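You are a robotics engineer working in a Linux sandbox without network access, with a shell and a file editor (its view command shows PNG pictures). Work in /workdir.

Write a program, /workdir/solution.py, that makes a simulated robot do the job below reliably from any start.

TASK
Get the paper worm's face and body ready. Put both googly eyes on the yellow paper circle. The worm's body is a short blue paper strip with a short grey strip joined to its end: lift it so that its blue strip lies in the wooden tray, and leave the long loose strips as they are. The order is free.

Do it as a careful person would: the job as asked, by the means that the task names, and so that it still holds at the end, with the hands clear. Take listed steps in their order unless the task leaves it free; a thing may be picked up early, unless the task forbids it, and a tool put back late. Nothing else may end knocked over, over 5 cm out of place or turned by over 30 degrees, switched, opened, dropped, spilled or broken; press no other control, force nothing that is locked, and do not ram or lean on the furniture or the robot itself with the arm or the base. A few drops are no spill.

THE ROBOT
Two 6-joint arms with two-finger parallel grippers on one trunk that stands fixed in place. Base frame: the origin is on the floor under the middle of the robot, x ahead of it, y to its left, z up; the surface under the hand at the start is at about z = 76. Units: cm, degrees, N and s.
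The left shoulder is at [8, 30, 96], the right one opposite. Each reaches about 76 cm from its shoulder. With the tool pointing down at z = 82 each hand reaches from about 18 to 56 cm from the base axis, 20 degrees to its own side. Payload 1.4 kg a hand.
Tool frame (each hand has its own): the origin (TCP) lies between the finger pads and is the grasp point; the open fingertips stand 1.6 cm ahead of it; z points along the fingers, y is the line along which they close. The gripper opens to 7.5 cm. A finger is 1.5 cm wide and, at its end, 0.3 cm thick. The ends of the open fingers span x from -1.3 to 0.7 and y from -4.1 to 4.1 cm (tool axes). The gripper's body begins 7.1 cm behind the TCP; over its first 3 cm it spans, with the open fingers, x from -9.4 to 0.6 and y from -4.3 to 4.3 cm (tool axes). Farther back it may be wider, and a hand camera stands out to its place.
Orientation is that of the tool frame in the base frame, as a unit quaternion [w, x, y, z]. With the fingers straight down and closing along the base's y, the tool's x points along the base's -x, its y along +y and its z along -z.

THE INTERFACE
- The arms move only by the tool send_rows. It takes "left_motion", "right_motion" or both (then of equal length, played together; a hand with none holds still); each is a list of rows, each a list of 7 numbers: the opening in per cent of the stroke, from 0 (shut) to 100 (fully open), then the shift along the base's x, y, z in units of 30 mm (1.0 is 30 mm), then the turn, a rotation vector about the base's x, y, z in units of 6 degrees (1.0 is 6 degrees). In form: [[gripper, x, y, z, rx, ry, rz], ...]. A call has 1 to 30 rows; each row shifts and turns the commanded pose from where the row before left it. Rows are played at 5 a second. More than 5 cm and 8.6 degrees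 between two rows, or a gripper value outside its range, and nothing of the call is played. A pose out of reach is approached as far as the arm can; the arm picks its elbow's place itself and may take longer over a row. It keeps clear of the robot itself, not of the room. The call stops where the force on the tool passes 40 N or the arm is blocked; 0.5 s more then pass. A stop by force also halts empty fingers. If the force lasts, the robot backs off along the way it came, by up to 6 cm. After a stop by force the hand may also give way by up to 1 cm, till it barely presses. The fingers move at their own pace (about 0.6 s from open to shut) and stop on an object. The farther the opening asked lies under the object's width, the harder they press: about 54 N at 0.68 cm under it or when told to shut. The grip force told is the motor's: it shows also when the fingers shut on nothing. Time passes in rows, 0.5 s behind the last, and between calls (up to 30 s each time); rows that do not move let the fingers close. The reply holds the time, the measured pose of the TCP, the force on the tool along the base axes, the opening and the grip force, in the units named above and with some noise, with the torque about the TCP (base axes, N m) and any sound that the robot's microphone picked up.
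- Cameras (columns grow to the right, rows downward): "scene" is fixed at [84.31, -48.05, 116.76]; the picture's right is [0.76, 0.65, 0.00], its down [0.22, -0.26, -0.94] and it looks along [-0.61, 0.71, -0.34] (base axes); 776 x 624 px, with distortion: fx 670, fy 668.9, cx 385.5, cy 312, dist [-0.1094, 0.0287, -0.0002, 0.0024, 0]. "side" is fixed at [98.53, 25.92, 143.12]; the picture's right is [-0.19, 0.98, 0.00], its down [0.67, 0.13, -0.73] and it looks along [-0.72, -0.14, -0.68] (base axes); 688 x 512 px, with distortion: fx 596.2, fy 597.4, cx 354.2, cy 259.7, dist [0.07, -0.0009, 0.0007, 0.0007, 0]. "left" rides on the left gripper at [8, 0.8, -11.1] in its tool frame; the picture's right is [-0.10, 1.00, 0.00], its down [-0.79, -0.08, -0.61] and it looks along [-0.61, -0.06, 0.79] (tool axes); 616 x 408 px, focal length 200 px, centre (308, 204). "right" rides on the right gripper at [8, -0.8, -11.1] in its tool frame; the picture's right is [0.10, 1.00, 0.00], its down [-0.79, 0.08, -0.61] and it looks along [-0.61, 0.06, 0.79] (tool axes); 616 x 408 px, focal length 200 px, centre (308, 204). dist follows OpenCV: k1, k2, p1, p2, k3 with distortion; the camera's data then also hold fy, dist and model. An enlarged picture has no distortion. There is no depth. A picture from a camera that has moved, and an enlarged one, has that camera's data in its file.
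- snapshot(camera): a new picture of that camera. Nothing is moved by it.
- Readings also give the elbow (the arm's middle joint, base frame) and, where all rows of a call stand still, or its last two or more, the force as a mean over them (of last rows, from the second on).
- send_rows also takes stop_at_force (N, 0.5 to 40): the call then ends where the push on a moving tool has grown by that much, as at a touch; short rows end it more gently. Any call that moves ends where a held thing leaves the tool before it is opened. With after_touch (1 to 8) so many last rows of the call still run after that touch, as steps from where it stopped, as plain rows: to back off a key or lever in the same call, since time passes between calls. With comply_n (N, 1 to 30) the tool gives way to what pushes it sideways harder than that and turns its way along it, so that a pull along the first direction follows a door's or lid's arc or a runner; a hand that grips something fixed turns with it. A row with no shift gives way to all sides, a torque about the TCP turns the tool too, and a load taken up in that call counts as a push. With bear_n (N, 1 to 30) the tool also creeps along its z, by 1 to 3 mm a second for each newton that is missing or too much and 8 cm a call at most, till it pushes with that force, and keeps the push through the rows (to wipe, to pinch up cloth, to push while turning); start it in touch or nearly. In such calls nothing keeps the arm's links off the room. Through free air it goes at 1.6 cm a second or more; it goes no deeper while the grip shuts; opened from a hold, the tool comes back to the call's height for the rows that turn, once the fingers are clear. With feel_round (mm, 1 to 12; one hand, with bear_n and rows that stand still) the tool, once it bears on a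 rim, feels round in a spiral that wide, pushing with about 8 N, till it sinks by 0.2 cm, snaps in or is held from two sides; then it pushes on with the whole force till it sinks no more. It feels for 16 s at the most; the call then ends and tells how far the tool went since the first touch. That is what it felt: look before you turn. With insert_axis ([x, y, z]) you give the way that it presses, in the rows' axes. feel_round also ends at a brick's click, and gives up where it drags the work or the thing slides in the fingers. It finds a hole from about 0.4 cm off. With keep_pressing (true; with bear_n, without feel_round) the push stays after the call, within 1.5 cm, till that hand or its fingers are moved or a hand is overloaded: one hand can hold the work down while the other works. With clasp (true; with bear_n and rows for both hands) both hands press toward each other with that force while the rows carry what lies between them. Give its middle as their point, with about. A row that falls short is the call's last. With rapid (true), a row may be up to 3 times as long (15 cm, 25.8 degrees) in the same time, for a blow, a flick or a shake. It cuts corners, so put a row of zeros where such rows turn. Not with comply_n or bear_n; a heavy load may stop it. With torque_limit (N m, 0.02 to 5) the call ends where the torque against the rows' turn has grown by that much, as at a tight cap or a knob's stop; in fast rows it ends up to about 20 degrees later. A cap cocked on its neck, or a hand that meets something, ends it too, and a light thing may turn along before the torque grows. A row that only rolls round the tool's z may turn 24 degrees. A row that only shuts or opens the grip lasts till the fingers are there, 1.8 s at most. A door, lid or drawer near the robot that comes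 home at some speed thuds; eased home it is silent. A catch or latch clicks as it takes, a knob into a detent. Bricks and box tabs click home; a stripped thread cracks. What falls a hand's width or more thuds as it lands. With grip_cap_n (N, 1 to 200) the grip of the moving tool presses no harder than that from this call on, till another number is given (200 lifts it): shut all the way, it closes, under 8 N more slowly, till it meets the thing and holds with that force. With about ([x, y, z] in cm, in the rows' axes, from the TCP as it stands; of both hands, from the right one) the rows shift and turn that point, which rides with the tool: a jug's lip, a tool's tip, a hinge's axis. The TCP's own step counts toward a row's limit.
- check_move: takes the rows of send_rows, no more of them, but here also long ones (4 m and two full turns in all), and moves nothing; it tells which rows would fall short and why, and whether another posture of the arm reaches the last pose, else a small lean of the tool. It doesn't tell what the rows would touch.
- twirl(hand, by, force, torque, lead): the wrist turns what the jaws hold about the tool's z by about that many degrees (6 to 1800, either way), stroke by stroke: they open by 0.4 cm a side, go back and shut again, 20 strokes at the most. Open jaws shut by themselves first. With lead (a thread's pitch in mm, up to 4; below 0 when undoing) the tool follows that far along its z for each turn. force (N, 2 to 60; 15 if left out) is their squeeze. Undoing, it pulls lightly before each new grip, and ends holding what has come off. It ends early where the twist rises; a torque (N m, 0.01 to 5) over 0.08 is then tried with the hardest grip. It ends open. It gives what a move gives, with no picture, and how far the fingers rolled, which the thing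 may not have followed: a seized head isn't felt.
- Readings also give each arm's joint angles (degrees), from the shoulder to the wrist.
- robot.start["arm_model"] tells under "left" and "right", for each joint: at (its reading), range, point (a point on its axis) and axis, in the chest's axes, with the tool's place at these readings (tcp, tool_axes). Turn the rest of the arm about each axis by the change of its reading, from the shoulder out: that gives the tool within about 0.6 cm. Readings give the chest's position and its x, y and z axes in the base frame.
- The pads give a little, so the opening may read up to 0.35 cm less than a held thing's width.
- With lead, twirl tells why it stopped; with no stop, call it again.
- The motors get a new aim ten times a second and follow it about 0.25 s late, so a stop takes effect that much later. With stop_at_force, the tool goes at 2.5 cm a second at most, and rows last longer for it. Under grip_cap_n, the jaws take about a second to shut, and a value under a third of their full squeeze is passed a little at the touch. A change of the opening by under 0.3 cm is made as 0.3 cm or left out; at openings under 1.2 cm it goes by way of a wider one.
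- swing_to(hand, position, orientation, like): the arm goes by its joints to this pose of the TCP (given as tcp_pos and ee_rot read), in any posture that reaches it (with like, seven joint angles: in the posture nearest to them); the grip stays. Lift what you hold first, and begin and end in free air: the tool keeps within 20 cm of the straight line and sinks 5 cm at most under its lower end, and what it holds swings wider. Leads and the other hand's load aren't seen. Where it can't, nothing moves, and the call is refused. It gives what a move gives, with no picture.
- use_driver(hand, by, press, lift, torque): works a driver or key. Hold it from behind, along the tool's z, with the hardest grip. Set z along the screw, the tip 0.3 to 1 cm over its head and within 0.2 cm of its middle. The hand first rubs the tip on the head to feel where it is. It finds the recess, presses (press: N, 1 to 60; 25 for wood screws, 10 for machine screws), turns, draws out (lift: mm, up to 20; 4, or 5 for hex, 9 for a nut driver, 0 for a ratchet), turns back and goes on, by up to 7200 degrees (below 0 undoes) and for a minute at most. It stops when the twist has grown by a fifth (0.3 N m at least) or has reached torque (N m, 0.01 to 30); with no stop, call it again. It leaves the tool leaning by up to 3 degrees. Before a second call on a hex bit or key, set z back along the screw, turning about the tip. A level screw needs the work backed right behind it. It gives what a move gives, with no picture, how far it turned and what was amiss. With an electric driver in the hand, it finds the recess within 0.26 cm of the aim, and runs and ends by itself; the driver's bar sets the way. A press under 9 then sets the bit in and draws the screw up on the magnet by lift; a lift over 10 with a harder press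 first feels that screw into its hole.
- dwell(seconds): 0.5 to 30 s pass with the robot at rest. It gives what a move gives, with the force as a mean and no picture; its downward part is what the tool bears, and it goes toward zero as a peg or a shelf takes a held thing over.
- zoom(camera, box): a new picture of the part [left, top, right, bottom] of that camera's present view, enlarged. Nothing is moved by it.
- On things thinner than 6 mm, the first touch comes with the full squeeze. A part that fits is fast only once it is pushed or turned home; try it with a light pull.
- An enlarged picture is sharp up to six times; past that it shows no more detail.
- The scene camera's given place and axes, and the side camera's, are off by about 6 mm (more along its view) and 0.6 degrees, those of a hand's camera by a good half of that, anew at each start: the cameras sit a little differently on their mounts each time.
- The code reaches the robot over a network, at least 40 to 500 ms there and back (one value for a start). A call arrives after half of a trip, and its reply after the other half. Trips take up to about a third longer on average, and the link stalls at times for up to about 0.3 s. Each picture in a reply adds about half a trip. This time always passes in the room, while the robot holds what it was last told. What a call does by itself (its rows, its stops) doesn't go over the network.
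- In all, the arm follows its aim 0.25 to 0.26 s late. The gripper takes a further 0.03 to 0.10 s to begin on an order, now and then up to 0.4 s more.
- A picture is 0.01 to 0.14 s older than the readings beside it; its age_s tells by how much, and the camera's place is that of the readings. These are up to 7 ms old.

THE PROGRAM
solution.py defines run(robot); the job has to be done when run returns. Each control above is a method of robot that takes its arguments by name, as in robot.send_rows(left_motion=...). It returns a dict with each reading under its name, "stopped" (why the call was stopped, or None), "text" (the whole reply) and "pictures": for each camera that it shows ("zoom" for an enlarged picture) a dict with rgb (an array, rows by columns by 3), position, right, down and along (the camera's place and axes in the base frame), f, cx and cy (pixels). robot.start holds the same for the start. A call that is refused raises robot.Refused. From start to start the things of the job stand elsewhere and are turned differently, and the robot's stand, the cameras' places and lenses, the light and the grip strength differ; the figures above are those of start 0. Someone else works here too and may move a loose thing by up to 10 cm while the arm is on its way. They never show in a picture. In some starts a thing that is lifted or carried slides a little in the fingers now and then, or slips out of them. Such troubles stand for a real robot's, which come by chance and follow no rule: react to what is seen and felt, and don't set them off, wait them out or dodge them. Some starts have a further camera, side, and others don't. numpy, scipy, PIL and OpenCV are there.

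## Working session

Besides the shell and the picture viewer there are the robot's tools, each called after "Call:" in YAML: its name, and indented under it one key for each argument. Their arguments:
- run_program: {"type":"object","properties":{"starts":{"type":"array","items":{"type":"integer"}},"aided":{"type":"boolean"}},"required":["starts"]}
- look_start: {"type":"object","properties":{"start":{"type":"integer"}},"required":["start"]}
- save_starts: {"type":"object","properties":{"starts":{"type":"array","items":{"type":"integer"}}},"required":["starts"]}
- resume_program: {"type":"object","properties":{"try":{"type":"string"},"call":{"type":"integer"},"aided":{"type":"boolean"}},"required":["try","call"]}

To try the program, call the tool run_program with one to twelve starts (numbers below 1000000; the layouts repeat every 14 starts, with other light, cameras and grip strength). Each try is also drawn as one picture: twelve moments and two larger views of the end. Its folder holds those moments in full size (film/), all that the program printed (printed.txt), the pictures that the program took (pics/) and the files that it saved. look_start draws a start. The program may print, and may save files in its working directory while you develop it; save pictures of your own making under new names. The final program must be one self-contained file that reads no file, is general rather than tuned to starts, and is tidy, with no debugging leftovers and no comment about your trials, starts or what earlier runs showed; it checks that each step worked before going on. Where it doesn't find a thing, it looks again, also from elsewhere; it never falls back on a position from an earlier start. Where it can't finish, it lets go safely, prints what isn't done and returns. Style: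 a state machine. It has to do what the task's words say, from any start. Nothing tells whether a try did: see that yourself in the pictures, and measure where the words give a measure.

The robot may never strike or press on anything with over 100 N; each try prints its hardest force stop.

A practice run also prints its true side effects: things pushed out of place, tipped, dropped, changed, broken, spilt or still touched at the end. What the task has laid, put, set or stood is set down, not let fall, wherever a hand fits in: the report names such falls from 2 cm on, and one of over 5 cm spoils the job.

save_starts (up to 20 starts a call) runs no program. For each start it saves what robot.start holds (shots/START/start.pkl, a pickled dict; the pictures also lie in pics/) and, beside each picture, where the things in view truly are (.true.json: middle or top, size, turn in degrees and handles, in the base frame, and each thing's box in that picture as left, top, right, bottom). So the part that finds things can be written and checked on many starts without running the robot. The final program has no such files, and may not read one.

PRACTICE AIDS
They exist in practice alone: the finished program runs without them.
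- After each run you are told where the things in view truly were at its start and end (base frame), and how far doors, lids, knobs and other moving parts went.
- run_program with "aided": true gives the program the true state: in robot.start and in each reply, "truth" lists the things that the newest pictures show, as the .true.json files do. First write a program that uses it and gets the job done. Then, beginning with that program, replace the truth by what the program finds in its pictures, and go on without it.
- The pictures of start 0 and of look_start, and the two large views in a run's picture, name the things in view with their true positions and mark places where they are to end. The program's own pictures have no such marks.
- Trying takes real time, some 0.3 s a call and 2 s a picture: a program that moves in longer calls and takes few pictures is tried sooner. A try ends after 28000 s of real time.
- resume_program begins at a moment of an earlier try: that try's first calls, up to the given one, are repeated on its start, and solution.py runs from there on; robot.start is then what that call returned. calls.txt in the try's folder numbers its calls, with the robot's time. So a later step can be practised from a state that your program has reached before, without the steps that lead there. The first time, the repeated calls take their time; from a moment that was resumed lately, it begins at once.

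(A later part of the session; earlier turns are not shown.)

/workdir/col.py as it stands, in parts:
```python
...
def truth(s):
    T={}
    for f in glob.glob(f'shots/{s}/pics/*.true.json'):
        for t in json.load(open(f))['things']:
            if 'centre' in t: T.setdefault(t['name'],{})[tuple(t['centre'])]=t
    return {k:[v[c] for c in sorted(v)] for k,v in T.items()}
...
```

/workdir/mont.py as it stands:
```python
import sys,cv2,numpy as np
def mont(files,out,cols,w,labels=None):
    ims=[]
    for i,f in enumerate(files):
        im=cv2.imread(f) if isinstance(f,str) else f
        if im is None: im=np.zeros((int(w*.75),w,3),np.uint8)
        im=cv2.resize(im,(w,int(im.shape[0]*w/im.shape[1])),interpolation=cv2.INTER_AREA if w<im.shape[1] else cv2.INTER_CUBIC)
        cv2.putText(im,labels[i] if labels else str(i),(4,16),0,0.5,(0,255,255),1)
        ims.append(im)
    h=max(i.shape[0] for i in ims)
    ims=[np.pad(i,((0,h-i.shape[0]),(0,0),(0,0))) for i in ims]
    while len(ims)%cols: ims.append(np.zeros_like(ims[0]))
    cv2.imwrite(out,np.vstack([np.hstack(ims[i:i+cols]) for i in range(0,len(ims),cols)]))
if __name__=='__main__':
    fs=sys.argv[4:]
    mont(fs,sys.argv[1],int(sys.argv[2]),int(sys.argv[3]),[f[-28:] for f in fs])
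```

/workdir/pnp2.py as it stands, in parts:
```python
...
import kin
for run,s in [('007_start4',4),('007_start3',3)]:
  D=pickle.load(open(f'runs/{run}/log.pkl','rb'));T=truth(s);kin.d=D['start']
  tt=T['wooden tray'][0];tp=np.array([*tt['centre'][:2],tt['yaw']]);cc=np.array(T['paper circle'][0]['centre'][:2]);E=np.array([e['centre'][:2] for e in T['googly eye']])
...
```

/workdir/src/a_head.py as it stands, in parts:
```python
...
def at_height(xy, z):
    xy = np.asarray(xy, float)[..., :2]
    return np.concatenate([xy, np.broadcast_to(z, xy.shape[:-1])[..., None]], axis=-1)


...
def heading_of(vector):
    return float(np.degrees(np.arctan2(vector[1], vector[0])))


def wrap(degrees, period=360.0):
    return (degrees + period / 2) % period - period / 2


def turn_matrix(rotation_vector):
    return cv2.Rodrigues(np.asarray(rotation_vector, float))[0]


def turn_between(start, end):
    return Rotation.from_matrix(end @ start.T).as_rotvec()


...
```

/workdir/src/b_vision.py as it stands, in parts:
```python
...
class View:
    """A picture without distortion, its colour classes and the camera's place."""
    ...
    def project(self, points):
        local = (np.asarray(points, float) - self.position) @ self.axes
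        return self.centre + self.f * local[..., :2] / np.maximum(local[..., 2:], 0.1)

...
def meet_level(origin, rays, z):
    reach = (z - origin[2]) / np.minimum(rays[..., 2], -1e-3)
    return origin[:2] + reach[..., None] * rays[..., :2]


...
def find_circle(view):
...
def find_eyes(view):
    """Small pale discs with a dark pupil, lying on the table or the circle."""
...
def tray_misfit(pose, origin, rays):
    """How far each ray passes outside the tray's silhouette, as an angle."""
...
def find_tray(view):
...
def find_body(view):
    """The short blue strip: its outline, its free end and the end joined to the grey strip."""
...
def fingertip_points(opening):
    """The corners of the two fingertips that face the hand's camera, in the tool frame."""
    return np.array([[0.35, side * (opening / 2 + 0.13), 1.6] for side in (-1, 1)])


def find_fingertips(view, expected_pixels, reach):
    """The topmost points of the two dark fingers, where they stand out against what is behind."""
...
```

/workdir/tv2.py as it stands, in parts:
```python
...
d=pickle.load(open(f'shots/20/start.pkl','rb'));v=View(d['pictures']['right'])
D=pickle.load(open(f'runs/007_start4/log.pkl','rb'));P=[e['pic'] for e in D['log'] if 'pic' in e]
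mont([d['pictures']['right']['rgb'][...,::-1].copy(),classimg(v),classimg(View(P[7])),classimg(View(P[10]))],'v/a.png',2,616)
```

View /workdir/start0/pics/000_scene.png

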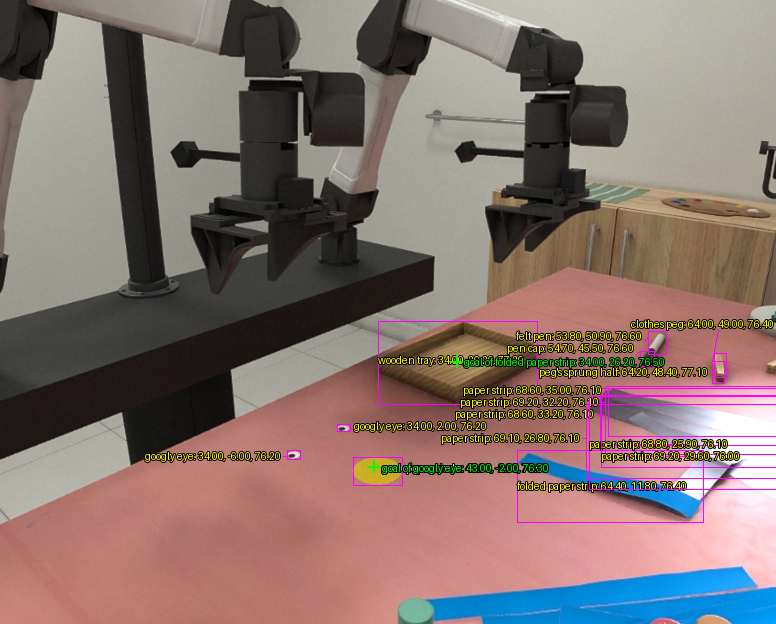

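View /workdir/start0/pics/000_side.png

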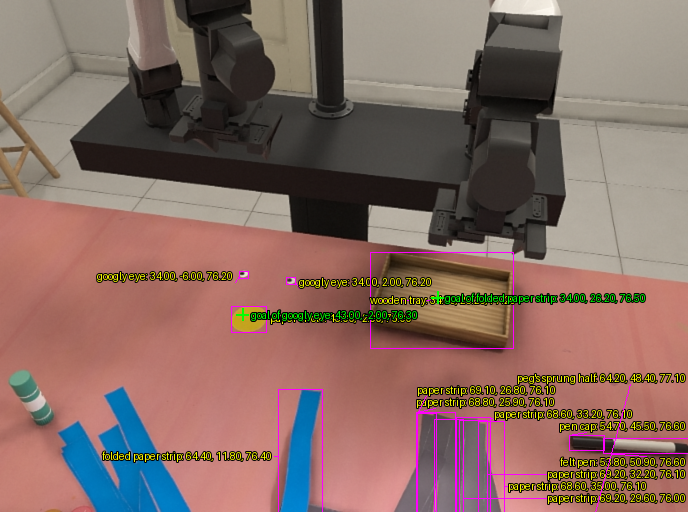

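```bash
cd /workdir; python3 -c "
import pickle,numpy as np
from col import truth
d=pickle.load(open('shots/0/start.pkl','rb'))
print(d['arm_model'])
for s in range(14):
    T=truth(s);c=T['paper circle'][0]['centre'];t=T['wooden tray'][0]
    d=pickle.load(open(f'shots/{s}/start.pkl','rb'))
    print(s,c,t['centre'],t['yaw'],[e['centre'] for e in T['googly eye']],d['left_tcp_pos'],d['right_tcp_pos'],np.round(d['pictures']['scene']['position']))
print(truth(0))
"; nproc; free -g
```

```text
{'left': {'at': [-0.04, 23.93, 0.0, 84.27, 71.97, 90.41, -0.63], 'range': [[-148.0, 173.0], [-88.0, 118.0], [0.0, 0.0], [2.0, 175.0], [-88.0, 88.0], [2.0, 178.0], [-118.0, 118.0]], 'point': [[6.0, 30.0, -4.09], [8.0, 30.0, 0.0], [8.0, 30.0, 0.0], [18.71, 30.01, 24.13], [43.86, 30.02, 22.18], [47.78, 30.03, 14.77], [43.82, 30.05, 11.25]], 'axis': [[0.0, 0.0, -1.0], [-0.0006, 1.0, 0.0], [0.0, 0.0, 0.0], [-0.0006, 1.0, 0.0], [-0.0006, 1.0, 0.0], [1.0, 0.0006, -0.0029], [0.0029, -0.0071, 1.0]], 'slides': [False, False, False, False, False, False, False], 'tcp': [39.39, 30.19, -1.84], 'tool_axes': [[-0.9999, 0.0103, 0.0029], [0.0103, 0.9999, 0.0071], [-0.0029, 0.0071, -1.0]]}, 'right': {'at': [44.6, 17.69, 0.0, 87.94, 73.91, 90.28, 44.49], 'range': [[-148.0, 173.0], [-88.0, 118.0], [0.0, 0.0], [2.0, 175.0], [-88.0, 88.0], [2.0, 178.0], [-118.0, 118.0]], 'point': [[6.0, -30.0, -4.09], [7.42, -28.59, 0.0], [7.42, -28.59, 0.0], [13.13, -22.96, 25.15], [31.08, -5.26, 24.33], [33.94, -2.45, 16.96], [31.16, -5.21, 13.4]], 'axis': [[0.0, 0.0, 1.0], [-0.7022, 0.712, 0.0], [0.0, 0.0, 0.0], [-0.7022, 0.712, 0.0], [-0.7022, 0.712, 0.0], [-0.712, -0.7021, -0.0081], [0.0092, 0.0022, -1.0]], 'slides': [False, False, False, False, False, False, False], 'tcp': [26.88, -5.19, 0.26], 'tool_axes': [[-1.0, -0.0018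, -0.0093], [-0.0018, 1.0, 0.0021], [0.0092, 0.0022, -1.0]]}}
0 [43.0, -2.0, 76.0] [34.0, 26.2, 77.2] 87.0 [[34.0, -6.0, 76.2], [34.0, 2.0, 76.2]] [39.38, 30.19, 94.15] [26.88, -5.21, 96.26] [ 84. -48. 117.]
1 [38.0, -2.0, 76.0] [37.1, 18.4, 77.2] -3.0 [[29.0, -6.0, 76.2], [29.0, 2.0, 76.2]] [29.66, 15.38, 101.76] [26.74, -5.47, 98.09] [ 90. -37. 119.]
2 [38.0, 3.0, 76.0] [28.8, 21.6, 77.2] 92.0 [[29.0, -1.0, 76.2], [29.0, 7.0, 76.2]] [34.25, 26.51, 97.96] [27.02, -2.95, 94.19] [ 79. -48. 113.]
3 [38.0, 3.0, 76.0] [30.0, 21.3, 77.2] 93.0 [[29.0, -1.0, 76.2], [29.0, 7.0, 76.2]] [38.83, 33.6, 94.46] [32.34, -8.37, 94.21] [ 94. -34. 107.]
4 [48.0, 3.0, 76.0] [47.0, 19.4, 77.2] -165.0 [[39.0, -1.0, 76.2], [39.0, 7.0, 76.2]] [34.63, 27.87, 94.05] [31.65, -10.19, 94.16] [ 45. -67. 106.]
5 [38.0, 8.0, 76.0] [36.1, 25.2, 77.2] 170.0 [[29.0, 4.0, 76.2], [29.0, 12.0, 76.2]] [30.43, 25.17, 94.08] [27.19, -2.94, 94.16] [ 84.  -9. 146.]
6 [48.0, -2.0, 76.0] [47.3, 23.2, 77.2] -178.0 [[39.0, -6.0, 76.2], [39.0, 2.0, 76.2]] [28.97, 16.76, 99.97] [32.4, -7.9, 94.17] [ 90.  71. 111.]
7 [48.0, -7.0, 76.0] [46.0, 14.5, 77.2] 67.0 [[39.0, -11.0, 76.2], [39.0, -3.0, 76.2]] [29.75, 15.56, 100.85] [34.59, -18.7, 94.13] [100. -25. 133.]
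8 [43.0, 8.0, 76.0] [42.2, 37.1, 77.2] 9.0 [[34.0, 4.0, 76.2], [34.0, 12.0, 76.2]] [34.43, 34.73, 94.14] [27.21, 0.19, 94.18] [-11.  82. 115.]
9 [33.0, 13.0, 76.0] [32.9, 28.4, 77.2] -84.0 [[24.0, 9.0, 76.2], [24.0, 17.0, 76.2]] [23.47, 31.53, 97.77] [27.05, 2.67, 94.25] [ 29. -59. 109.]
10 [38.0, 3.0, 76.0] [38.4, 31.1, 77.2] -85.0 [[29.0, -1.0, 76.2], [29.0, 7.0, 76.2]] [33.0, 31.28, 94.21] [26.79, -4.29, 94.24] [ 74. -50. 116.]
11 [48.0, 3.0, 76.0] [47.0, 20.9, 77.2] 101.0 [[39.0, -1.0, 76.2], [39.0, 7.0, 76.2]] [39.9, 29.28, 94.17] [27.05, -3.07, 94.21] [ 37. -60. 122.]
12 [38.0, -2.0, 76.0] [32.1, 23.3, 77.2] 96.0 [[29.0, -6.0, 76.2], [29.0, 2.0, 76.2]] [32.39, 22.9, 101.13] [26.61, -6.37, 99.32] [ 91. -37. 115.]
13 [38.0, -7.0, 76.0] [34.1, 21.8, 77.2] 137.0 [[29.0, -11.0, 76.2], [29.0, -3.0, 76.2]] [36.02, 16.07, 94.14] [35.37, -17.56, 94.17] [ 24. -68. 115.]
{'googly eye': [{'name': 'googly eye', 'centre': [34.0, -6.0, 76.2], 'size': [1.5, 1.5, 0.4], 'yaw': -90.0, 'tilt': 0, 'foot_top_z': [76.0, 76.4], 'box': [20, 104, 37, 116]}, {'name': 'googly eye', 'centre': [34.0, 2.0, 76.2], 'size': [1.5, 1.5, 0.4], 'yaw': -90.0, 'tilt': 0, 'foot_top_z': [76.0, 76.4], 'box': [76, 95, 92, 108]}], 'paper circle': [{'name': 'paper circle', 'centre': [43.0, -2.0, 76.0], 'corners': [[44.9, -0.1, 76.0], [41.1, -0.1, 76.0], [41.1, -3.9, 76.0], [44.9, -3.9, 76.0]], 'top_z': 76.0, 'own_corners': [[41.1, -0.1, 76.0], [41.1, -3.9, 76.0], [44.9, -3.9, 76.0], [44.9, -0.1, 76.0]], 'lies_open': 1.0, 'box': [88, 151, 128, 180]}], 'folded paper strip': [{'name': 'folded paper strip', 'centre': [64.4, 11.8, 76.4], 'corners': [[72.0, 11.3, 76.2], [72.1, 14.5, 76.3], [53.6, 11.8, 76.1], [53.7, 9.1, 76.0]], 'top_z': 76.9, 'own_corners': [[53.7, 9.1, 76.0], [68.9, 11.1, 76.2], [72.1, 14.5, 76.3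], [53.6, 11.8, 76.1]], 'lies_open': 0.94, 'box': [205, 208, 258, 264]}], 'wooden tray': [{'name': 'wooden tray', 'centre': [34.0, 26.2, 77.2], 'size': [20.0, 14.0, 2.5], 'yaw': 87.0, 'tilt': 0, 'foot_top_z': [76.0, 78.5], 'box': [142, 0, 357, 144]}], 'pen cap': [{'name': 'pen cap', 'centre': [54.7, 45.5, 76.6], 'size': [1.3, 1.5, 3.6], 'yaw': -171.0, 'tilt': 90, 'foot_top_z': [75.6, 77.6], 'box': [391, 189, 415, 201]}], 'felt pen': [{'name': 'felt pen', 'centre': [53.8, 50.9, 76.6], 'size': [1.2, 1.2, 12.5], 'yaw': -171.0, 'tilt': 90, 'foot_top_z': [75.8, 77.5], 'box': [413, 177, 477, 196]}], 'paper strip': [{'name': 'paper strip', 'centre': [68.6, 33.2, 76.1], 'corners': [[83.6, 33.6, 76.0], [83.0, 36.2, 76.1], [53.7, 32.5, 76.1], [54.2, 29.9, 76.3]], 'top_z': 76.3, 'own_corners': [[83.0, 36.2, 76.1], [53.7, 32.5, 76.1], [54.2, 29.9, 76.3], [83.6, 33.6, 76.0]], 'lies_open': 1.0, 'box': [314, 197, 347, 276]}, {'name': 'paper strip', 'centre': [68.6, 35.0, 76.1], 'corners': [[83.1, 37.2, 76.1], [82.4, 39.8, 76.1], [54.0, 32.7, 76.1], [54.7, 30.2, 76.0]], 'top_z': 76.2, 'own_corners': [[82.4, 39.8, 76.1], [54.0, 32.7, 76.1], [54.7, 30.2, 76.0], [83.1, 37.2, 76.1]], 'lies_open': 1.0, 'box': [329, 198, 360, 275]}, {'name': 'paper strip', 'centre': [68.8, 25.9, 76.1], 'corners': [[83.7, 24.6, 76.2], [54.4, 29.6, 76.2], [53.9, 26.9, 76.1], [83.2, 22.1, 76.1]], 'top_z': 76.2, 'own_corners': [[83.7, 24.6, 76.2], [54.4, 29.6, 76.2], [53.9, 26.9, 76.1], [83.2, 22.1, 76.1]], 'lies_open': 1.0, 'box': [297, 201, 313, 284]}, {'name': 'paper strip', 'centre': [69.1, 26.8, 76.1], 'corners': [[84.0, 25.6, 76.2], [84.0, 27.8, 76.3], [54.3, 28.1, 76.1], [54.3, 25.5, 76.1]], 'top_z': 76.3, 'own_corners': [[84.0, 27.8, 76.3], [54.3, 28.1, 76.1], [54.3, 25.5, 76.1], [84.0, 25.6, 76.2]], 'lies_open':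 1.0, 'box': [291, 202, 317, 280]}, {'name': 'paper strip', 'centre': [69.2, 29.6, 76.0], 'corners': [[84.0, 28.1, 76.1], [84.1, 30.7, 76.1], [54.3, 30.9, 76.1], [54.3, 28.3, 76.1]], 'top_z': 76.1, 'own_corners': [[84.1, 30.7, 76.1], [54.3, 30.9, 76.1], [54.3, 28.3, 76.1], [84.0, 28.1, 76.1]], 'lies_open': 1.0, 'box': [308, 201, 328, 277]}, {'name': 'paper strip', 'centre': [69.2, 32.2, 76.1], 'corners': [[84.1, 30.9, 76.1], [84.0, 33.1, 76.1], [54.3, 33.5, 76.2], [54.3, 31.0, 76.2]], 'top_z': 76.2, 'own_corners': [[84.0, 33.1, 76.1], [54.3, 33.5, 76.2], [54.3, 31.0, 76.2], [84.1, 30.9, 76.1]], 'lies_open': 1.0, 'box': [320, 199, 337, 276]}], "peg's sprung half": [{'name': "peg's sprung half", 'centre': [64.2, 48.4, 77.1], 'handles': [[63.1, 51.6, 77.3]], 'moves': 'turns', 'axis': [-0.94, -0.34, 0.0], 'pivot': [64.1, 48.7, 76.7], 'now': -0.0, 'shut_open': [0.0, 14.0], 'box': [421, 224, 432, 230]}], 'clothes peg': [{'name': 'clothes peg', 'centre': [64.0, 49.0, 76.4], 'size': [7.2, 1.0, 0.9], 'yaw': -70.0, 'tilt': 0, 'foot_top_z': [76.0, 76.9], 'box': [417, 220, 429, 227]}]}
2
               total        used        free      shared  buff/cache   available
Mem:               3           0           3           0           0           3
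Swap:              0           0           0
```

```bash
cd /workdir; cat > src/c_estimate.py <<'EOF'


# ---------------------------------------------------------------- estimation

class Estimate:
    """An iterated Kalman filter over named parts: arm errors, camera errors and places."""

    def __init__(self):
        self.slots = {}
        self.mean = np.zeros(0)
        self.spread = np.zeros((0, 0))

    def __contains__(self, name):
        return name in self.slots

    def __getitem__(self, name):
        return self.mean[self.slots[name]].copy()

    def set(self, name, value, sigma):
        """Starts a part anew, with no ties to the others."""
        count = len(sigma)
        if name not in self.slots:
            self.slots[name] = len(self.mean) + np.arange(count)
            self.mean = np.pad(self.mean, (0, count))
            self.spread = np.pad(self.spread, (0, count))
        self.fade(name, 0.0, sigma)
        self.mean[self.slots[name]] = value

    def fade(self, name, kept, sigma):
        """Lets a part drift back toward zero, with the given uncertainty."""
        slot = self.slots[name]
        self.mean[slot] *= kept
        self.spread[slot] *= kept
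        self.spread[:, slot] *= kept
        self.spread[slot, slot] += (1 - kept ** 2) * np.square(sigma)

    def update(self, names, misfit, gate=np.inf):
        """Takes in a measurement, unless that would move the parts by over `gate` sigmas."""
        index = np.concatenate([self.slots[name] for name in names])
        cuts = np.cumsum([len(self.slots[name]) for name in names])[:-1]
        prior, spread = self.mean[index], self.spread[np.ix_(index, index)]

        def evaluate(values):
            return misfit(dict(zip(names, np.split(values, cuts))))

        values = prior
        for iteration in range(6):
            residual = evaluate(values)
            slopes = np.array([evaluate(values + step) - residual
                               for step in 1e-3 * np.eye(len(index))]).T / 1e-3
            weight = 1 / np.sqrt(1 + np.square(residual / (1.0 if iteration > 1 else 30.0)))
            residual, slopes = weight * residual, weight[:, None] * slopes
            gain = np.linalg.solve(slopes @ spread @ slopes.T + np.eye(len(residual)), slopes).T
            pull = gain @ (slopes @ (values - prior) - residual)
            values = prior + spread @ pull
        if pull @ spread @ pull > gate ** 2 or np.median(np.abs(evaluate(values))) > 1.5:
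            return False
        ties = self.spread[:, index]
        self.mean = self.mean + ties @ pull
        self.spread = self.spread - ties @ gain @ slopes @ ties.T
        self.spread = (self.spread + self.spread.T) / 2
        return True
EOF
cat > src/d_arm.py <<'EOF'


# ---------------------------------------------------------------- arms

class Setback(Exception):
    """A step didn't work; the job goes back to looking."""


class Arm:
    """One arm: where its hand truly is, and moves that make up for the joints' friction."""

    OFFSET_SIGMA = [1.0, 1.0, 1.0, 3.0, 3.0, 4.5]
    FLEX_SIGMA = [0.15, 0.2, 0.2, 0.35, 0.35, 0.35]
    FRICTION = np.array([0.3, 0.6, 0.45, 0.3, 0.3, 0.45])
    SAG = np.array([0.0, -0.2, 0.0, 0.5, 0.0, 0.0])

    def __init__(self, robot, side, estimate):
        self.robot, self.side, self.estimate = robot, side, estimate
        model = robot.start["arm_model"][side]
        chest = np.array(robot.start["chest position"])
        chest_axes = np.array(robot.start["chest axes"])
        self.used = [index for index, axis in enumerate(model["axis"]) if any(axis)]
        self.rest_joints = np.array(model["at"])[self.used]
        self.limits = np.array(model["range"])[self.used].T
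        self.joint_points = np.array(model["point"])[self.used] @ chest_axes + chest
        self.joint_axes = np.array(model["axis"])[self.used] @ chest_axes
        self.rest_tcp = np.array(model["tcp"]) @ chest_axes + chest
        self.rest_axes = Rotation.from_matrix((model["tool_axes"] @ chest_axes).T).as_matrix()
        self.base = self.joint_points[0, :2]

        self.read(robot.start)
        self.opening = self.width
        self.command = self.joints.copy()
        self.lag = np.array([self.SAG - self.FRICTION, self.SAG + self.FRICTION])
        self.flex_joints = self.joints.copy()

        self.parts = [f"{side} offsets", f"{side} flex", f"{side} base"]
        for name, sigma in zip(self.parts, [self.OFFSET_SIGMA, self.FLEX_SIGMA, [2.0] * 3]):
            estimate.set(name, 0.0, sigma)
        as_read = self.forward(self.joints)[0]
        estimate.update(self.parts, lambda values: (self.pose(values)[0] - as_read) / 0.7)

    def read(self, reply):
        w, x, y, z = reply[f"{self.side}_ee_rot"]
        self.joints = self.inverse(np.array(reply[f"{self.side}_tcp_pos"]),
                                   Rotation.from_quat([x, y, z, w]).as_matrix(),
                                   np.array(reply[f"{self.side}_joint angles"])[self.used])[0]
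        self.width = float(reply[f"{self.side}_gripper_width"])

    def forward(self, joints):
        """The tool's place and axes for these joint angles, and how they change with them."""
        turn, shift, points, axes = np.eye(3), np.zeros(3), [], []
        angles = np.radians(joints - self.rest_joints)
        for point, axis, angle in zip(self.joint_points, self.joint_axes, angles):
            points.append(turn @ point + shift)
            axes.append(turn @ axis)
            turn = turn @ turn_matrix(axis * angle)
            shift = points[-1] - turn @ point
        position = turn @ self.rest_tcp + shift
        return position, turn @ self.rest_axes, np.array(points), np.array(axes)

    def inverse(self, position, axes, joints):
        """Joint angles for a pose, and by how much they miss it."""
        for _ in range(25):
            now, now_axes, points, joint_axes = self.forward(joints)
            error = np.r_[position - now, 20 * turn_between(now_axes, axes)]
            if np.linalg.norm(error) < 0.004:
                break
            slopes = np.hstack([np.cross(joint_axes, now - points), 20 * joint_axes]).T
            step = np.degrees(np.linalg.solve(slopes.T @ slopes + 0.5 * np.eye(6), slopes.T @ error))
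            joints = np.clip(joints + step / max(1.0, np.abs(step).max() / 20), *self.limits)
        return joints, float(np.linalg.norm(error))

    def pose(self, values=None):
        """Where the tool truly is: its readings, corrected by the estimated errors."""
        offsets, flex, base = [(values or self.estimate)[name] for name in self.parts]
        position, axes = self.forward(self.joints + offsets + flex)[:2]
        return position + base, axes

    def joints_for(self, position, axes, near):
        offsets, flex, base = [self.estimate[name] for name in self.parts]
        joints, miss = self.inverse(position - base, axes, near + offsets + flex)
        return joints - offsets - flex, miss

    def room_to_spare(self, position, axes):
        """Degrees that the joints keep from their limits in a pose; below 0 if out of reach."""
        near = self.rest_joints.copy()
        swing = heading_of(position[:2] - self.base) - heading_of(self.rest_tcp[:2] - self.base)
        near[0] += wrap(swing) * self.joint_axes[0, 2]
        joints, miss = self.joints_for(position, axes, near)
        margins = np.minimum(joints - self.limits[0], self.limits[1] - joints)
        return float(margins.min()) - 1 if miss < 0.05 else -1.0

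    def loosen(self):
        """What was learnt of the arm's flex holds only near the posture it was learnt in."""
        travel = np.linalg.norm(self.joints - self.flex_joints)
        self.estimate.fade(self.parts[1], np.exp(-0.03 - travel / 60), self.FLEX_SIGMA)
        self.flex_joints = self.joints.copy()

    def play(self, commands, **options):
        """Sends a series of joint commands as rows."""
        rows, last = [], self.forward(self.command)
        for command in commands:
            pose = self.forward(command)
            shift, turn = pose[0] - last[0], np.degrees(turn_between(last[1], pose[1]))
            count = int(1 + max(np.linalg.norm(shift) / 4.8, np.linalg.norm(turn) / 8.3))
            rows += [[self.opening / 0.075, *(shift / 3 / count), *(turn / 6 / count)]] * count
            last = pose
        self.command = commands[-1]
        for first in range(0, len(rows), 30):
            motion = np.array(rows[first:first + 30])
            motion[:, 0] = np.clip(motion[:, 0], 0, 100)
            reply = self.robot.send_rows(**{f"{self.side}_motion": motion.tolist()}, **options)
            self.read(reply)
            trouble = reply["stopped"] or next((key for key in reply if "approached" in key), None)
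            if trouble:
                self.command = self.joints.copy()
                raise Setback(f"the {self.side} arm stopped: {trouble}")

    def move(self, position, axes=None, pace=3.0, free=True):
        """A straight move at `pace` cm a row. Through free air it also learns the joints' lag."""
        start, start_axes = self.pose()
        turn = np.zeros(3) if axes is None else turn_between(start_axes, axes)
        length = max(np.linalg.norm(position - start), 25 * np.linalg.norm(turn))
        count = int(np.ceil(length / pace + 1e-6))
        shares = np.arange(1, count + 1) / count
        if count > 2:
            shares = np.r_[0.4, np.arange(1.2, count - 1), count - 1, count - 0.3, count] / count
        joints, lag, commands = self.joints, self.command - self.joints, []
        way = np.zeros(6)
        for share in shares:
            goal = self.joints_for(start + share * (position - start),
                                   turn_matrix(share * turn) @ start_axes, joints)[0]
            stride = goal - joints
            lag = lag + (np.where(stride > 0, *self.lag[::-1]) - lag) * np.minimum(abs(stride) / 0.08, 1)
            way = np.clip(way + stride / 0.08, -1, 1)
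            joints = goal
            commands.append(np.clip(goal + lag, self.limits[0] + 0.2, self.limits[1] - 0.2))
        self.play(commands + commands[-1:])
        if free:
            error = np.clip(joints - self.joints, -1, 1) * (abs(way) > 0.9)
            self.lag += error * np.where([way < 0, way > 0], 0.8, 0.4)

    def settle(self, position, axes, within=0.12, pace=3.0):
        for _ in range(5):
            self.move(position, axes, pace)
            if np.linalg.norm(self.pose()[0] - position) < within:
                break

    def set_opening(self, opening, **options):
        self.opening = opening
        self.play([self.command] * 5, **options)
EOF
cat > src/e_map.py <<'EOF'


# ---------------------------------------------------------------- the table as seen

class Scene:
    """Keeps the places of the things, and calibrates cameras and arms on the tray and circle."""

    def __init__(self, robot):
        self.robot = robot
        self.estimate = Estimate()
        self.arms = {side: Arm(robot, side, self.estimate) for side in ("left", "right")}
        self.fixed_cameras = [name for name in ("side", "scene") if name in robot.start["pictures"]]
        for camera in self.fixed_cameras:
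            self.estimate.set(camera, 0.0, [0.6] * 3 + [0.6, 0.6, 1.0])
        for camera in self.arms:
            self.estimate.set(camera, 0.0, [0.35] * 3 + [0.25, 0.25, 0.4])

    @property
    def tray(self):
        return self.estimate["tray"]

    @property
    def circle(self):
        return self.estimate["circle"]

    def look(self, camera):
        reply = self.robot.snapshot(camera=camera)
        return self.take_in(camera, reply["pictures"][camera])

    def take_in(self, camera, picture):
        """Makes a view of a picture, learns from it, and gives it its corrected place."""
        view = View(picture)
        arm = self.arms.get(camera)
        parts = [camera] + (arm.parts if arm else [])
        tool, tool_axes = arm.forward(arm.joints)[:2] if arm else (np.zeros(3), np.eye(3))
        mount, mount_axes = (view.position - tool) @ tool_axes, tool_axes.T @ view.axes

        def mounted(values):
            return (mount + mount_axes @ values[camera][3:],
                    mount_axes @ turn_matrix(np.radians(values[camera][:3])))

        def place(values):
            position, axes = mounted(values)
            if arm is None:
                return position, axes
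            hand, hand_turn = arm.pose(values)
            return hand + hand_turn @ position, hand_turn @ axes

        if arm:
            arm.loosen()
            self.learn_from_fingertips(camera, view, mounted)
        for learn in (self.learn_from_tray, self.learn_from_circle):
            view.position, view.axes = place(self.estimate)
            learn(view, parts, place)
        view.position, view.axes = place(self.estimate)
        return view

    def learn_from_fingertips(self, camera, view, mounted):
        arm = self.arms[camera]
        if arm.width < 2.0:
            return
        points = fingertip_points(arm.width)

        def expected(values):
            view.position, view.axes = mounted(values)
            return view.project(points)

        tips = find_fingertips(view, expected(self.estimate), 12)
        if tips is not None:
            self.estimate.update([camera], lambda values: (expected(values) - tips).ravel() / 1.2, 4)

    def learn_from_tray(self, view, parts, place):
        tray = find_tray(view)
        if tray is None:
            return
        rays = view.rays(tray.pixels)
        sigma = max(0.1 / np.linalg.norm(at_height(tray.pose, TABLE_Z) - view.position), 1.2 / view.f)

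        def misfit(values):
            position, axes = place(values)
            return tray_misfit(values["tray"], position, rays @ axes.T) / (2 * sigma)

        self.learn_place("tray", tray, [5.0, 5.0, 20.0], parts, misfit)

    def learn_from_circle(self, view, parts, place):
        circle = find_circle(view)
        if circle is None:
            return
        rays = view.rays(circle.pixels)
        offset = at_height(circle.pose, TABLE_Z) - view.position
        sigma = max(0.05, (offset @ offset) / abs(offset[2]) / view.f)

        def misfit(values):
            position, axes = place(values)
            points = meet_level(position, rays @ axes.T, TABLE_Z + 0.03)
            return (np.linalg.norm(points - values["circle"], axis=1) - CIRCLE_RADIUS) / (2 * sigma)

        self.learn_place("circle", circle, [5.0, 5.0], parts, misfit)

    def learn_place(self, name, sighting, sigma, parts, misfit):
        """A thing that is not where it was has been moved, and is placed anew."""
        if name in self.estimate and self.estimate.update(parts + [name], misfit, gate=5.5):
            return
        known = name in self.estimate
        if known and not (sighting.whole
                          and np.linalg.norm(sighting.pose[:2] - self.estimate[name][:2]) < 16):
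            return
        self.estimate.set(name, sighting.pose, sigma)
        self.estimate.update(parts + [name], misfit)
EOF
python3 - <<'EOF'
import re
s=open('/workdir/src/b_vision.py').read()
s=s.replace("[0.35, side * (opening / 2 + 0.13), 1.6]","[0.6, side * (opening / 2 + 0.22), 1.6]")
open('/workdir/src/b_vision.py','w').write(s)
EOF
cat > tf.py <<'EOF'
import sys,pickle,time,glob
exec(''.join(open(f).read() for f in sorted(glob.glob('src/[a-e]_*.py'))))
from col import truth
np.set_printoptions(precision=2,suppress=True,linewidth=200)
class R: pass
for run,s in [('007_start4',4),('007_start3',3)]:
    D=pickle.load(open(f'runs/{run}/log.pkl','rb'));T=truth(s)
    tt=T['wooden tray'][0];tp=np.array([*tt['centre'][:2],tt['yaw']]);cc=np.array(T['paper circle'][0]['centre'][:2]);E=np.array([e['centre'][:2] for e in T['googly eye']])
    r=R();r.start=D['start'];S=Scene(r)
    up=S.estimate.update
    def upd(names,misfit,gate=np.inf):
        m0=S.estimate.mean.copy();P=S.estimate.spread.copy()
        ok=up(names,misfit,gate);d=S.estimate.mean-m0
        r_=misfit({n:S.estimate[n] for n in names})
        print(f'[{names[-1]} {ok} {np.sqrt(d@np.linalg.solve(P,d)):.1f} {np.median(abs(r_)):.2f}]',end=' ');return ok
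    S.estimate.update=upd
    def rep(cam,v,extra=''):
        es=find_eyes(v);b=find_body(v)
        print(cam,'C',S.circle-cc,'T',np.r_[S.tray[:2]-tp[:2],wrap(S.tray[2]-tp[2],180)],'eyes',[e.pose-S.circle-(E[np.argmin(np.linalg.norm(E-e.pose,axis=1))]-cc) for e in es],'body',b and (b.pose-[*S.circle,0]),extra)
    for cam in ['side','scene','left','right']:
        t0=time.time();v=S.take_in(cam,r.start['pictures'][cam]);rep(cam,v,'%.1fs'%(time.time()-t0))
    for e in D['log']:
        if 'pic' not in e: continue
        a=S.arms[e['h']];a.read(e['last']);p0,A0=a.pose();v=S.take_in(e['h'],e['pic']);p1,A1=a.pose()
        rep(e['h'],v,f'corr {p1-p0} {np.degrees(turn_between(A0,A1))}')
    for k in S.estimate.slots: print(k,S.estimate[k],np.sqrt(np.diag(S.estimate.spread)[S.estimate.slots[k]]))
EOF
python3 tf.py
```

```text
[tray True 0.2 0.11] [circle True 0.5 0.32] side C [0.04 0.  ] T [-0.14  0.09  0.65] eyes [array([ 0.02, -0.11]), array([-0.  , -0.09])] body [19.88 13.9   9.62] 0.1s
[tray True 1.3 0.11] [circle True 1.4 0.24] scene C [0.33 0.11] T [0.23 0.29 0.3 ] eyes [array([-0.15, -0.02]), array([-0.19, -0.03])] body [19.89 13.78 10.51] 0.1s
[left True 0.9 0.17] [tray True 1.9 0.09] [circle True 0.7 0.20] left C [ 0.25 -0.18] T [ 0.14 -0.01  0.26] eyes [array([-0.11,  0.  ]), array([-0.17,  0.12])] body None 0.1s
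[right True 0.8 0.09] [tray True 1.2 0.07] right C [ 0.24 -0.11] T [0.14 0.06 0.21] eyes [array([-0.18, -0.14]), array([-0.18, -0.07])] body None 0.1s
[left True 0.3 0.18] [tray True 1.1 0.08] [circle True 1.2 0.22] left C [ 0.29 -0.17] T [ 0.21 -0.01 -0.02] eyes [array([-0.06,  0.2 ]), array([-0.12,  0.08])] body [20.3  13.81  8.09] corr [ 0.15  0.23 -0.16] [-0.54 -0.46 -0.27]
[left True 0.2 0.21] [tray True 1.0 0.07] [circle True 0.9 0.19] left C [ 0.3  -0.18] T [ 0.2  -0.01 -0.14] eyes [array([-0.17,  0.04]), array([-0.13,  0.24])] body [17.85 12.84 10.32] corr [-0.06 -0.02  0.14] [ 0.04 -0.11 -0.06]
[tray True 0.8 0.09] [circle True 1.5 0.13] left C [ 0.29 -0.16] T [ 0.17 -0.02 -0.25] eyes [array([-0.17,  0.24])] body [20.33 13.5   9.55] corr [-0.08 -0.12 -0.03] [ 0.05  0.2  -0.39]
[left True 0.3 0.19] [tray True 0.6 0.11] left C [ 0.29 -0.14] T [ 0.19 -0.01 -0.25] eyes [array([-0.17,  0.21]), array([-0.27,  0.05])] body [20.96 13.58  7.04] corr [ 0.04  0.02 -0.08] [ 0.19 -0.15  0.22]
[tray True 1.3 0.12] [circle True 0.9 0.22] left C [ 0.3  -0.12] T [ 0.21  0.01 -0.21] eyes [] body [19.23 12.75  0.32] corr [-0.11  0.03  0.01] [0.28 0.18 0.54]
[left True 0.2 0.15] [tray True 3.6 0.10] [circle True 0.4 0.18] left C [ 0.23 -0.07] T [ 0.12  0.03 -0.01] eyes [] body [21.05 13.58  5.78] corr [ 0.05 -0.61 -0.11] [-0.31  0.97 -0.34]
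[tray True 0.4 0.08] left C [ 0.23 -0.07] T [ 0.12  0.03 -0.01] eyes [] body [20.93 13.84  7.88] corr [ 0.06  0.21 -0.01] [ 0.39 -0.05  0.2 ]
[tray True 1.3 0.08] left C [ 0.24 -0.06] T [ 0.13  0.03 -0.02] eyes [] body [19.49 14.42 13.97] corr [-0.08  0.04  0.14] [ 0.3   0.11 -0.04]
[tray True 1.1 0.11] [circle True 0.6 0.16] left C [ 0.23 -0.06] T [0.12 0.03 0.  ] eyes [] body None corr [ 0.12 -0.1  -0.06] [-0.36 -0.17  0.38]
left C [ 0.23 -0.06] T [0.12 0.03 0.  ] eyes [] body [20.57 13.81  7.16] corr [-0.02  0.02  0.02] [ 0.1   0.02 -0.06]
[left True 0.2 0.23] left C [ 0.23 -0.06] T [0.12 0.03 0.  ] eyes [] body [20.53 14.23  7.26] corr [-0.01  0.01  0.  ] [ 0.06 -0.01 -0.01]
[right True 0.5 0.25] [tray True 0.5 0.09] [circle True 1.3 0.35] right C [ 0.28 -0.17] T [ 0.16 -0.06  0.03] eyes [array([-0.14, -0.12]), array([-0.13, -0.05])] body None corr [-0.07  0.22  0.1 ] [-0.66 -0.37 -0.16]
[right True 0.3 0.21] [tray True 0.6 0.08] [circle True 1.2 0.35] right C [ 0.3  -0.22] T [ 0.18 -0.1   0.02] eyes [array([-0.25, -0.05]), array([-0.23,  0.03])] body None corr [-0.11  0.1   0.03] [-0.32  0.08 -0.22]
[right True 0.4 0.33] [tray True 1.3 0.10] [circle True 0.8 0.28] right C [ 0.28 -0.18] T [ 0.16 -0.05  0.02] eyes [array([-0.2 , -0.02]), array([-0.21,  0.08])] body None corr [ 0.14 -0.18 -0.04] [ 0.15 -0.   -0.1 ]
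[right True 0.3 0.39] [circle True 1.2 0.14] right C [ 0.27 -0.16] T [ 0.15 -0.04  0.  ] eyes [array([-0.15, -0.09])] body [20.52 14.13 11.21] corr [-0.01 -0.13 -0.08] [-0.18  0.04 -0.14]
[right True 0.2 1.25] [tray True 0.9 0.16] [circle True 1.1 0.19] right C [ 0.25 -0.15] T [ 0.14 -0.01 -0.04] eyes [array([-0.23, -0.08]), array([-0.21,  0.03])] body [20.18 13.78 11.2 ] corr [-0.08  0.14 -0.06] [0.13 0.16 0.52]
left offsets [-0.44 -0.85  0.69 -0.3  -1.78  7.46] [0.52 0.52 0.6  0.46 0.26 0.52]
left flex [-0.    0.02  0.   -0.03 -0.02  0.04] [0.15 0.2  0.2  0.35 0.35 0.35]
left base [ 0.25  1.   -0.42] [0.47 0.51 0.27]
right offsets [ 0.59 -0.04  0.06 -1.14  3.4  -0.01] [0.65 0.74 0.84 0.94 0.44 0.7 ]
right flex [ 0.01  0.06  0.05  0.07  0.03 -0.09] [0.13 0.17 0.18 0.29 0.3  0.29]
right base [-0.66  0.25  0.31] [0.53 0.58 0.6 ]
side [ 0.18  0.1   0.34 -0.1   0.16 -0.37] [0.27 0.33 0.33 0.48 0.43 0.45]
scene [-0.55 -0.3  -0.42 -0.11 -0.03 -0.01] [0.19 0.34 0.29 0.47 0.35 0.54]
left [-0.38 -0.29 -0.21  0.07  0.06  0.33] [0.21 0.25 0.25 0.07 0.06 0.09]
right [ 0.01  0.01 -0.07  0.15 -0.18 -0.23] [0.29 0.31 0.28 0.09 0.08 0.12]
tray [47.14 19.39 14.96] [0.41 0.39 0.39]
circle [48.25  2.85] [0.38 0.39]
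[tray True 0.3 0.09] [circle True 0.4 0.21] side C [ 0.6  -0.08] T [ 0.55 -0.05  0.44] eyes [array([-0.11,  0.12]), array([-0.07,  0.02])] body [18.67 12.8   1.58] 0.1s
[tray True 1.4 0.13] [circle True 1.6 0.27] scene C [ 0.21 -0.25] T [ 0.11 -0.02  0.31] eyes [array([-0.1 , -0.04]), array([-0.04,  0.11])] body [20.41 13.53  9.49] 0.1s
[left True 1.2 0.24] [tray True 1.8 0.09] [circle True 1.9 0.13] left C [ 0.29 -0.41] T [ 0.22 -0.2   0.45] eyes [array([-0.13,  0.13]), array([-0.14, -0.05])] body None 0.1s
[right True 0.6 0.05] [tray True 1.4 0.10] [circle True 1.8 0.30] right C [ 0.31 -0.12] T [0.27 0.01 0.41] eyes [array([-0.15,  0.07]), array([-0.07, -0.02])] body None 0.1s
[left True 0.2 0.17] [tray True 1.1 0.07] [circle True 1.7 0.26] left C [ 0.28 -0.1 ] T [0.28 0.02 0.38] eyes [array([-0.12,  0.15]), array([-0.14,  0.03])] body [19.97 13.71  6.78] corr [0.25 0.26 0.22] [ 0.01 -0.5  -0.06]
[left True 0.1 0.11] [tray True 0.8 0.09] [circle True 1.1 0.18] left C [ 0.33 -0.14] T [0.3  0.01 0.46] eyes [array([-0.17,  0.17]), array([-0.22,  0.  ])] body None corr [-0.16  0.1   0.12] [-0.05 -0.16 -0.03]
[left True 0.2 0.03] [tray True 1.3 0.19] [circle True 1.6 0.25] left C [ 0.34 -0.09] T [0.32 0.03 0.36] eyes [array([-0.08,  0.11])] body None corr [-0.09 -0.17 -0.08] [ 0.11 -0.01 -0.28]
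[left True 0.1 0.18] [circle True 1.1 0.15] left C [ 0.33 -0.1 ] T [0.31 0.03 0.36] eyes [array([-0.14,  0.24]), array([-0.22,  0.04])] body [20.32 13.79  7.01] corr [ 0.14  0.17 -0.02] [ 0.16 -0.13  0.24]
[left True 0.2 0.14] [tray True 1.2 0.12] [circle True 1.0 0.20] left C [ 0.34 -0.1 ] T [0.32 0.03 0.37] eyes [array([-0.11,  0.14])] body [17.9  12.86  1.03] corr [-0.04 -0.08 -0.09] [-0.2   0.06  0.45]
[left True 0.3 0.34] [tray True 1.9 0.11] [circle True 0.9 0.18] left C [ 0.31 -0.08] T [0.3  0.05 0.4 ] eyes [array([-0.02,  0.19]), array([-0.28, -0.07])] body [20.19 13.58  5.17] corr [-0.03 -0.28  0.15] [-0.36 -0.11 -0.6 ]
[left True 0.3 0.52] [tray True 1.4 0.09] left C [ 0.31 -0.08] T [0.31 0.05 0.38] eyes [] body [20.37 13.86  7.58] corr [0.03 0.17 0.21] [ 0.42 -0.15  0.46]
[left True 0.2 0.30] [tray True 0.6 0.06] left C [ 0.3  -0.08] T [0.3  0.05 0.38] eyes [] body [19.88 13.78  7.69] corr [-0.03  0.05 -0.1 ] [0.2  0.27 0.03]
[left True 0.1 0.12] [tray True 0.7 0.09] [circle True 0.2 0.17] left C [ 0.3  -0.08] T [0.3  0.05 0.37] eyes [array([-0.08,  0.2 ]), array([-0.13,  0.14])] body [20.16 13.58  5.99] corr [ 0.03 -0.07  0.08] [-0.21 -0.05  0.11]
[left True 0.1 0.17] left C [ 0.3  -0.08] T [0.29 0.05 0.37] eyes [] body [20.43 13.84  6.82] corr [-0.02  0.01 -0.06] [ 0.04  0.07 -0.03]
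left C [ 0.3  -0.08] T [0.29 0.05 0.37] eyes [] body [21.99 13.86  7.7 ] corr [-0.01 -0.   -0.03] [ 0.01  0.02 -0.01]
[tray True 1.8 0.15] [circle True 1.4 0.37] right C [ 0.2  -0.08] T [0.2  0.06 0.34] eyes [array([-0.14,  0.13]), array([-0.1 ,  0.12])] body None corr [ 0.22 -0.23 -0.04] [-0.56  0.69 -0.  ]
[right True 0.3 0.05] [tray True 1.2 0.10] [circle True 1.3 0.39] right C [ 0.2  -0.09] T [0.19 0.05 0.31] eyes [array([-0.15,  0.15]), array([-0.06,  0.1 ])] body None corr [ 0.16 -0.01 -0.01] [-0.36 -0.16 -0.13]
[right True 0.2 0.14] [tray True 2.5 0.18] [circle True 1.1 0.28] right C [ 0.13 -0.03] T [0.13 0.1  0.29] eyes [array([-0.13,  0.08]), array([-0.08,  0.04])] body None corr [ 0.22 -0.11 -0.24] [0.68 0.33 0.06]
[right True 0.1 0.08] [circle True 1.4 0.24] right C [ 0.12 -0.03] T [0.12 0.11 0.24] eyes [array([-0.19, -0.07])] body [20.95 14.45 10.97] corr [-0.12 -0.14  0.07] [-0.33  0.03 -0.15]
[right True 0.3 0.23] [tray True 1.4 0.20] [circle True 1.0 0.26] right C [ 0.12 -0.03] T [0.12 0.11 0.26] eyes [array([-0.06,  0.04])] body [20.71 13.93 10.41] corr [ 0.   -0.02 -0.17] [-0.17  0.05  0.45]
left offsets [-0.63 -1.73  0.52 -5.17 -2.69 -0.28] [0.48 0.38 0.59 0.53 0.31 0.48]
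left flex [-0.   -0.01 -0.01  0.   -0.    0.01] [0.15 0.2  0.2  0.35 0.35 0.35]
left base [-2.    0.59 -0.52] [0.41 0.45 0.22]
right offsets [-0.48 -0.16  0.22  1.68  0.86  3.95] [0.62 0.73 0.83 0.9  0.44 0.69]
right flex [-0.04  0.07  0.09  0.13  0.19 -0.13] [0.13 0.16 0.18 0.28 0.3  0.28]
right base [ 0.53 -0.06 -0.35] [0.58 0.51 0.54]
side [ 0.33  0.23  0.04  0.06  0.29 -0.29] [0.22 0.3  0.39 0.48 0.39 0.43]
scene [-0.51  0.07 -0.06  0.06 -0.4  -1.01] [0.23 0.31 0.29 0.48 0.36 0.52]
left [-0.25 -0.16  0.1  -0.24 -0.09  0.26] [0.21 0.25 0.24 0.06 0.06 0.08]
right [-0.27 -0.02 -0.09  0.18 -0.03 -0.15] [0.28 0.31 0.3  0.09 0.08 0.13]
tray [30.12 21.41 93.26] [0.38 0.37 0.34]
circle [38.12  2.97] [0.39 0.37]
```

```bash
cd /workdir; python3 - <<'EOF'
import pickle,cv2
from mont import mont
D=pickle.load(open('runs/007_start4/log.pkl','rb'))
P=[e['pic']['rgb'][...,::-1].copy() for e in D['log'] if 'pic' in e]
mont([P[i] for i in (0,1,5,6,9,10)],'v/a.png',2,616)
EOF
ls runs; ls runs/006*/pics | head -40
```

```text
002_start9
003_start9
004_start9
005_start9
006_start9
007_start3
007_start4
000_left.json
000_left.png
000_right.json
000_right.png
000_scene.json
000_scene.png
000_side.json
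000_side.png
004_left.json
004_left.png
013_zoom.json
013_zoom.png
014_zoom.json
014_zoom.png
017_zoom.json
017_zoom.png
018_zoom.json
018_zoom.png
020_zoom.json
020_zoom.png
021_zoom.json
021_zoom.png
024_zoom.json
024_zoom.png
025_zoom.json
025_zoom.png
027_zoom.json
027_zoom.png
028_zoom.json
028_zoom.png
031_zoom.json
031_zoom.png
032_zoom.json
032_zoom.png
034_zoom.json
034_zoom.png
035_zoom.json
035_zoom.png
040_zoom.json
040_zoom.png
```

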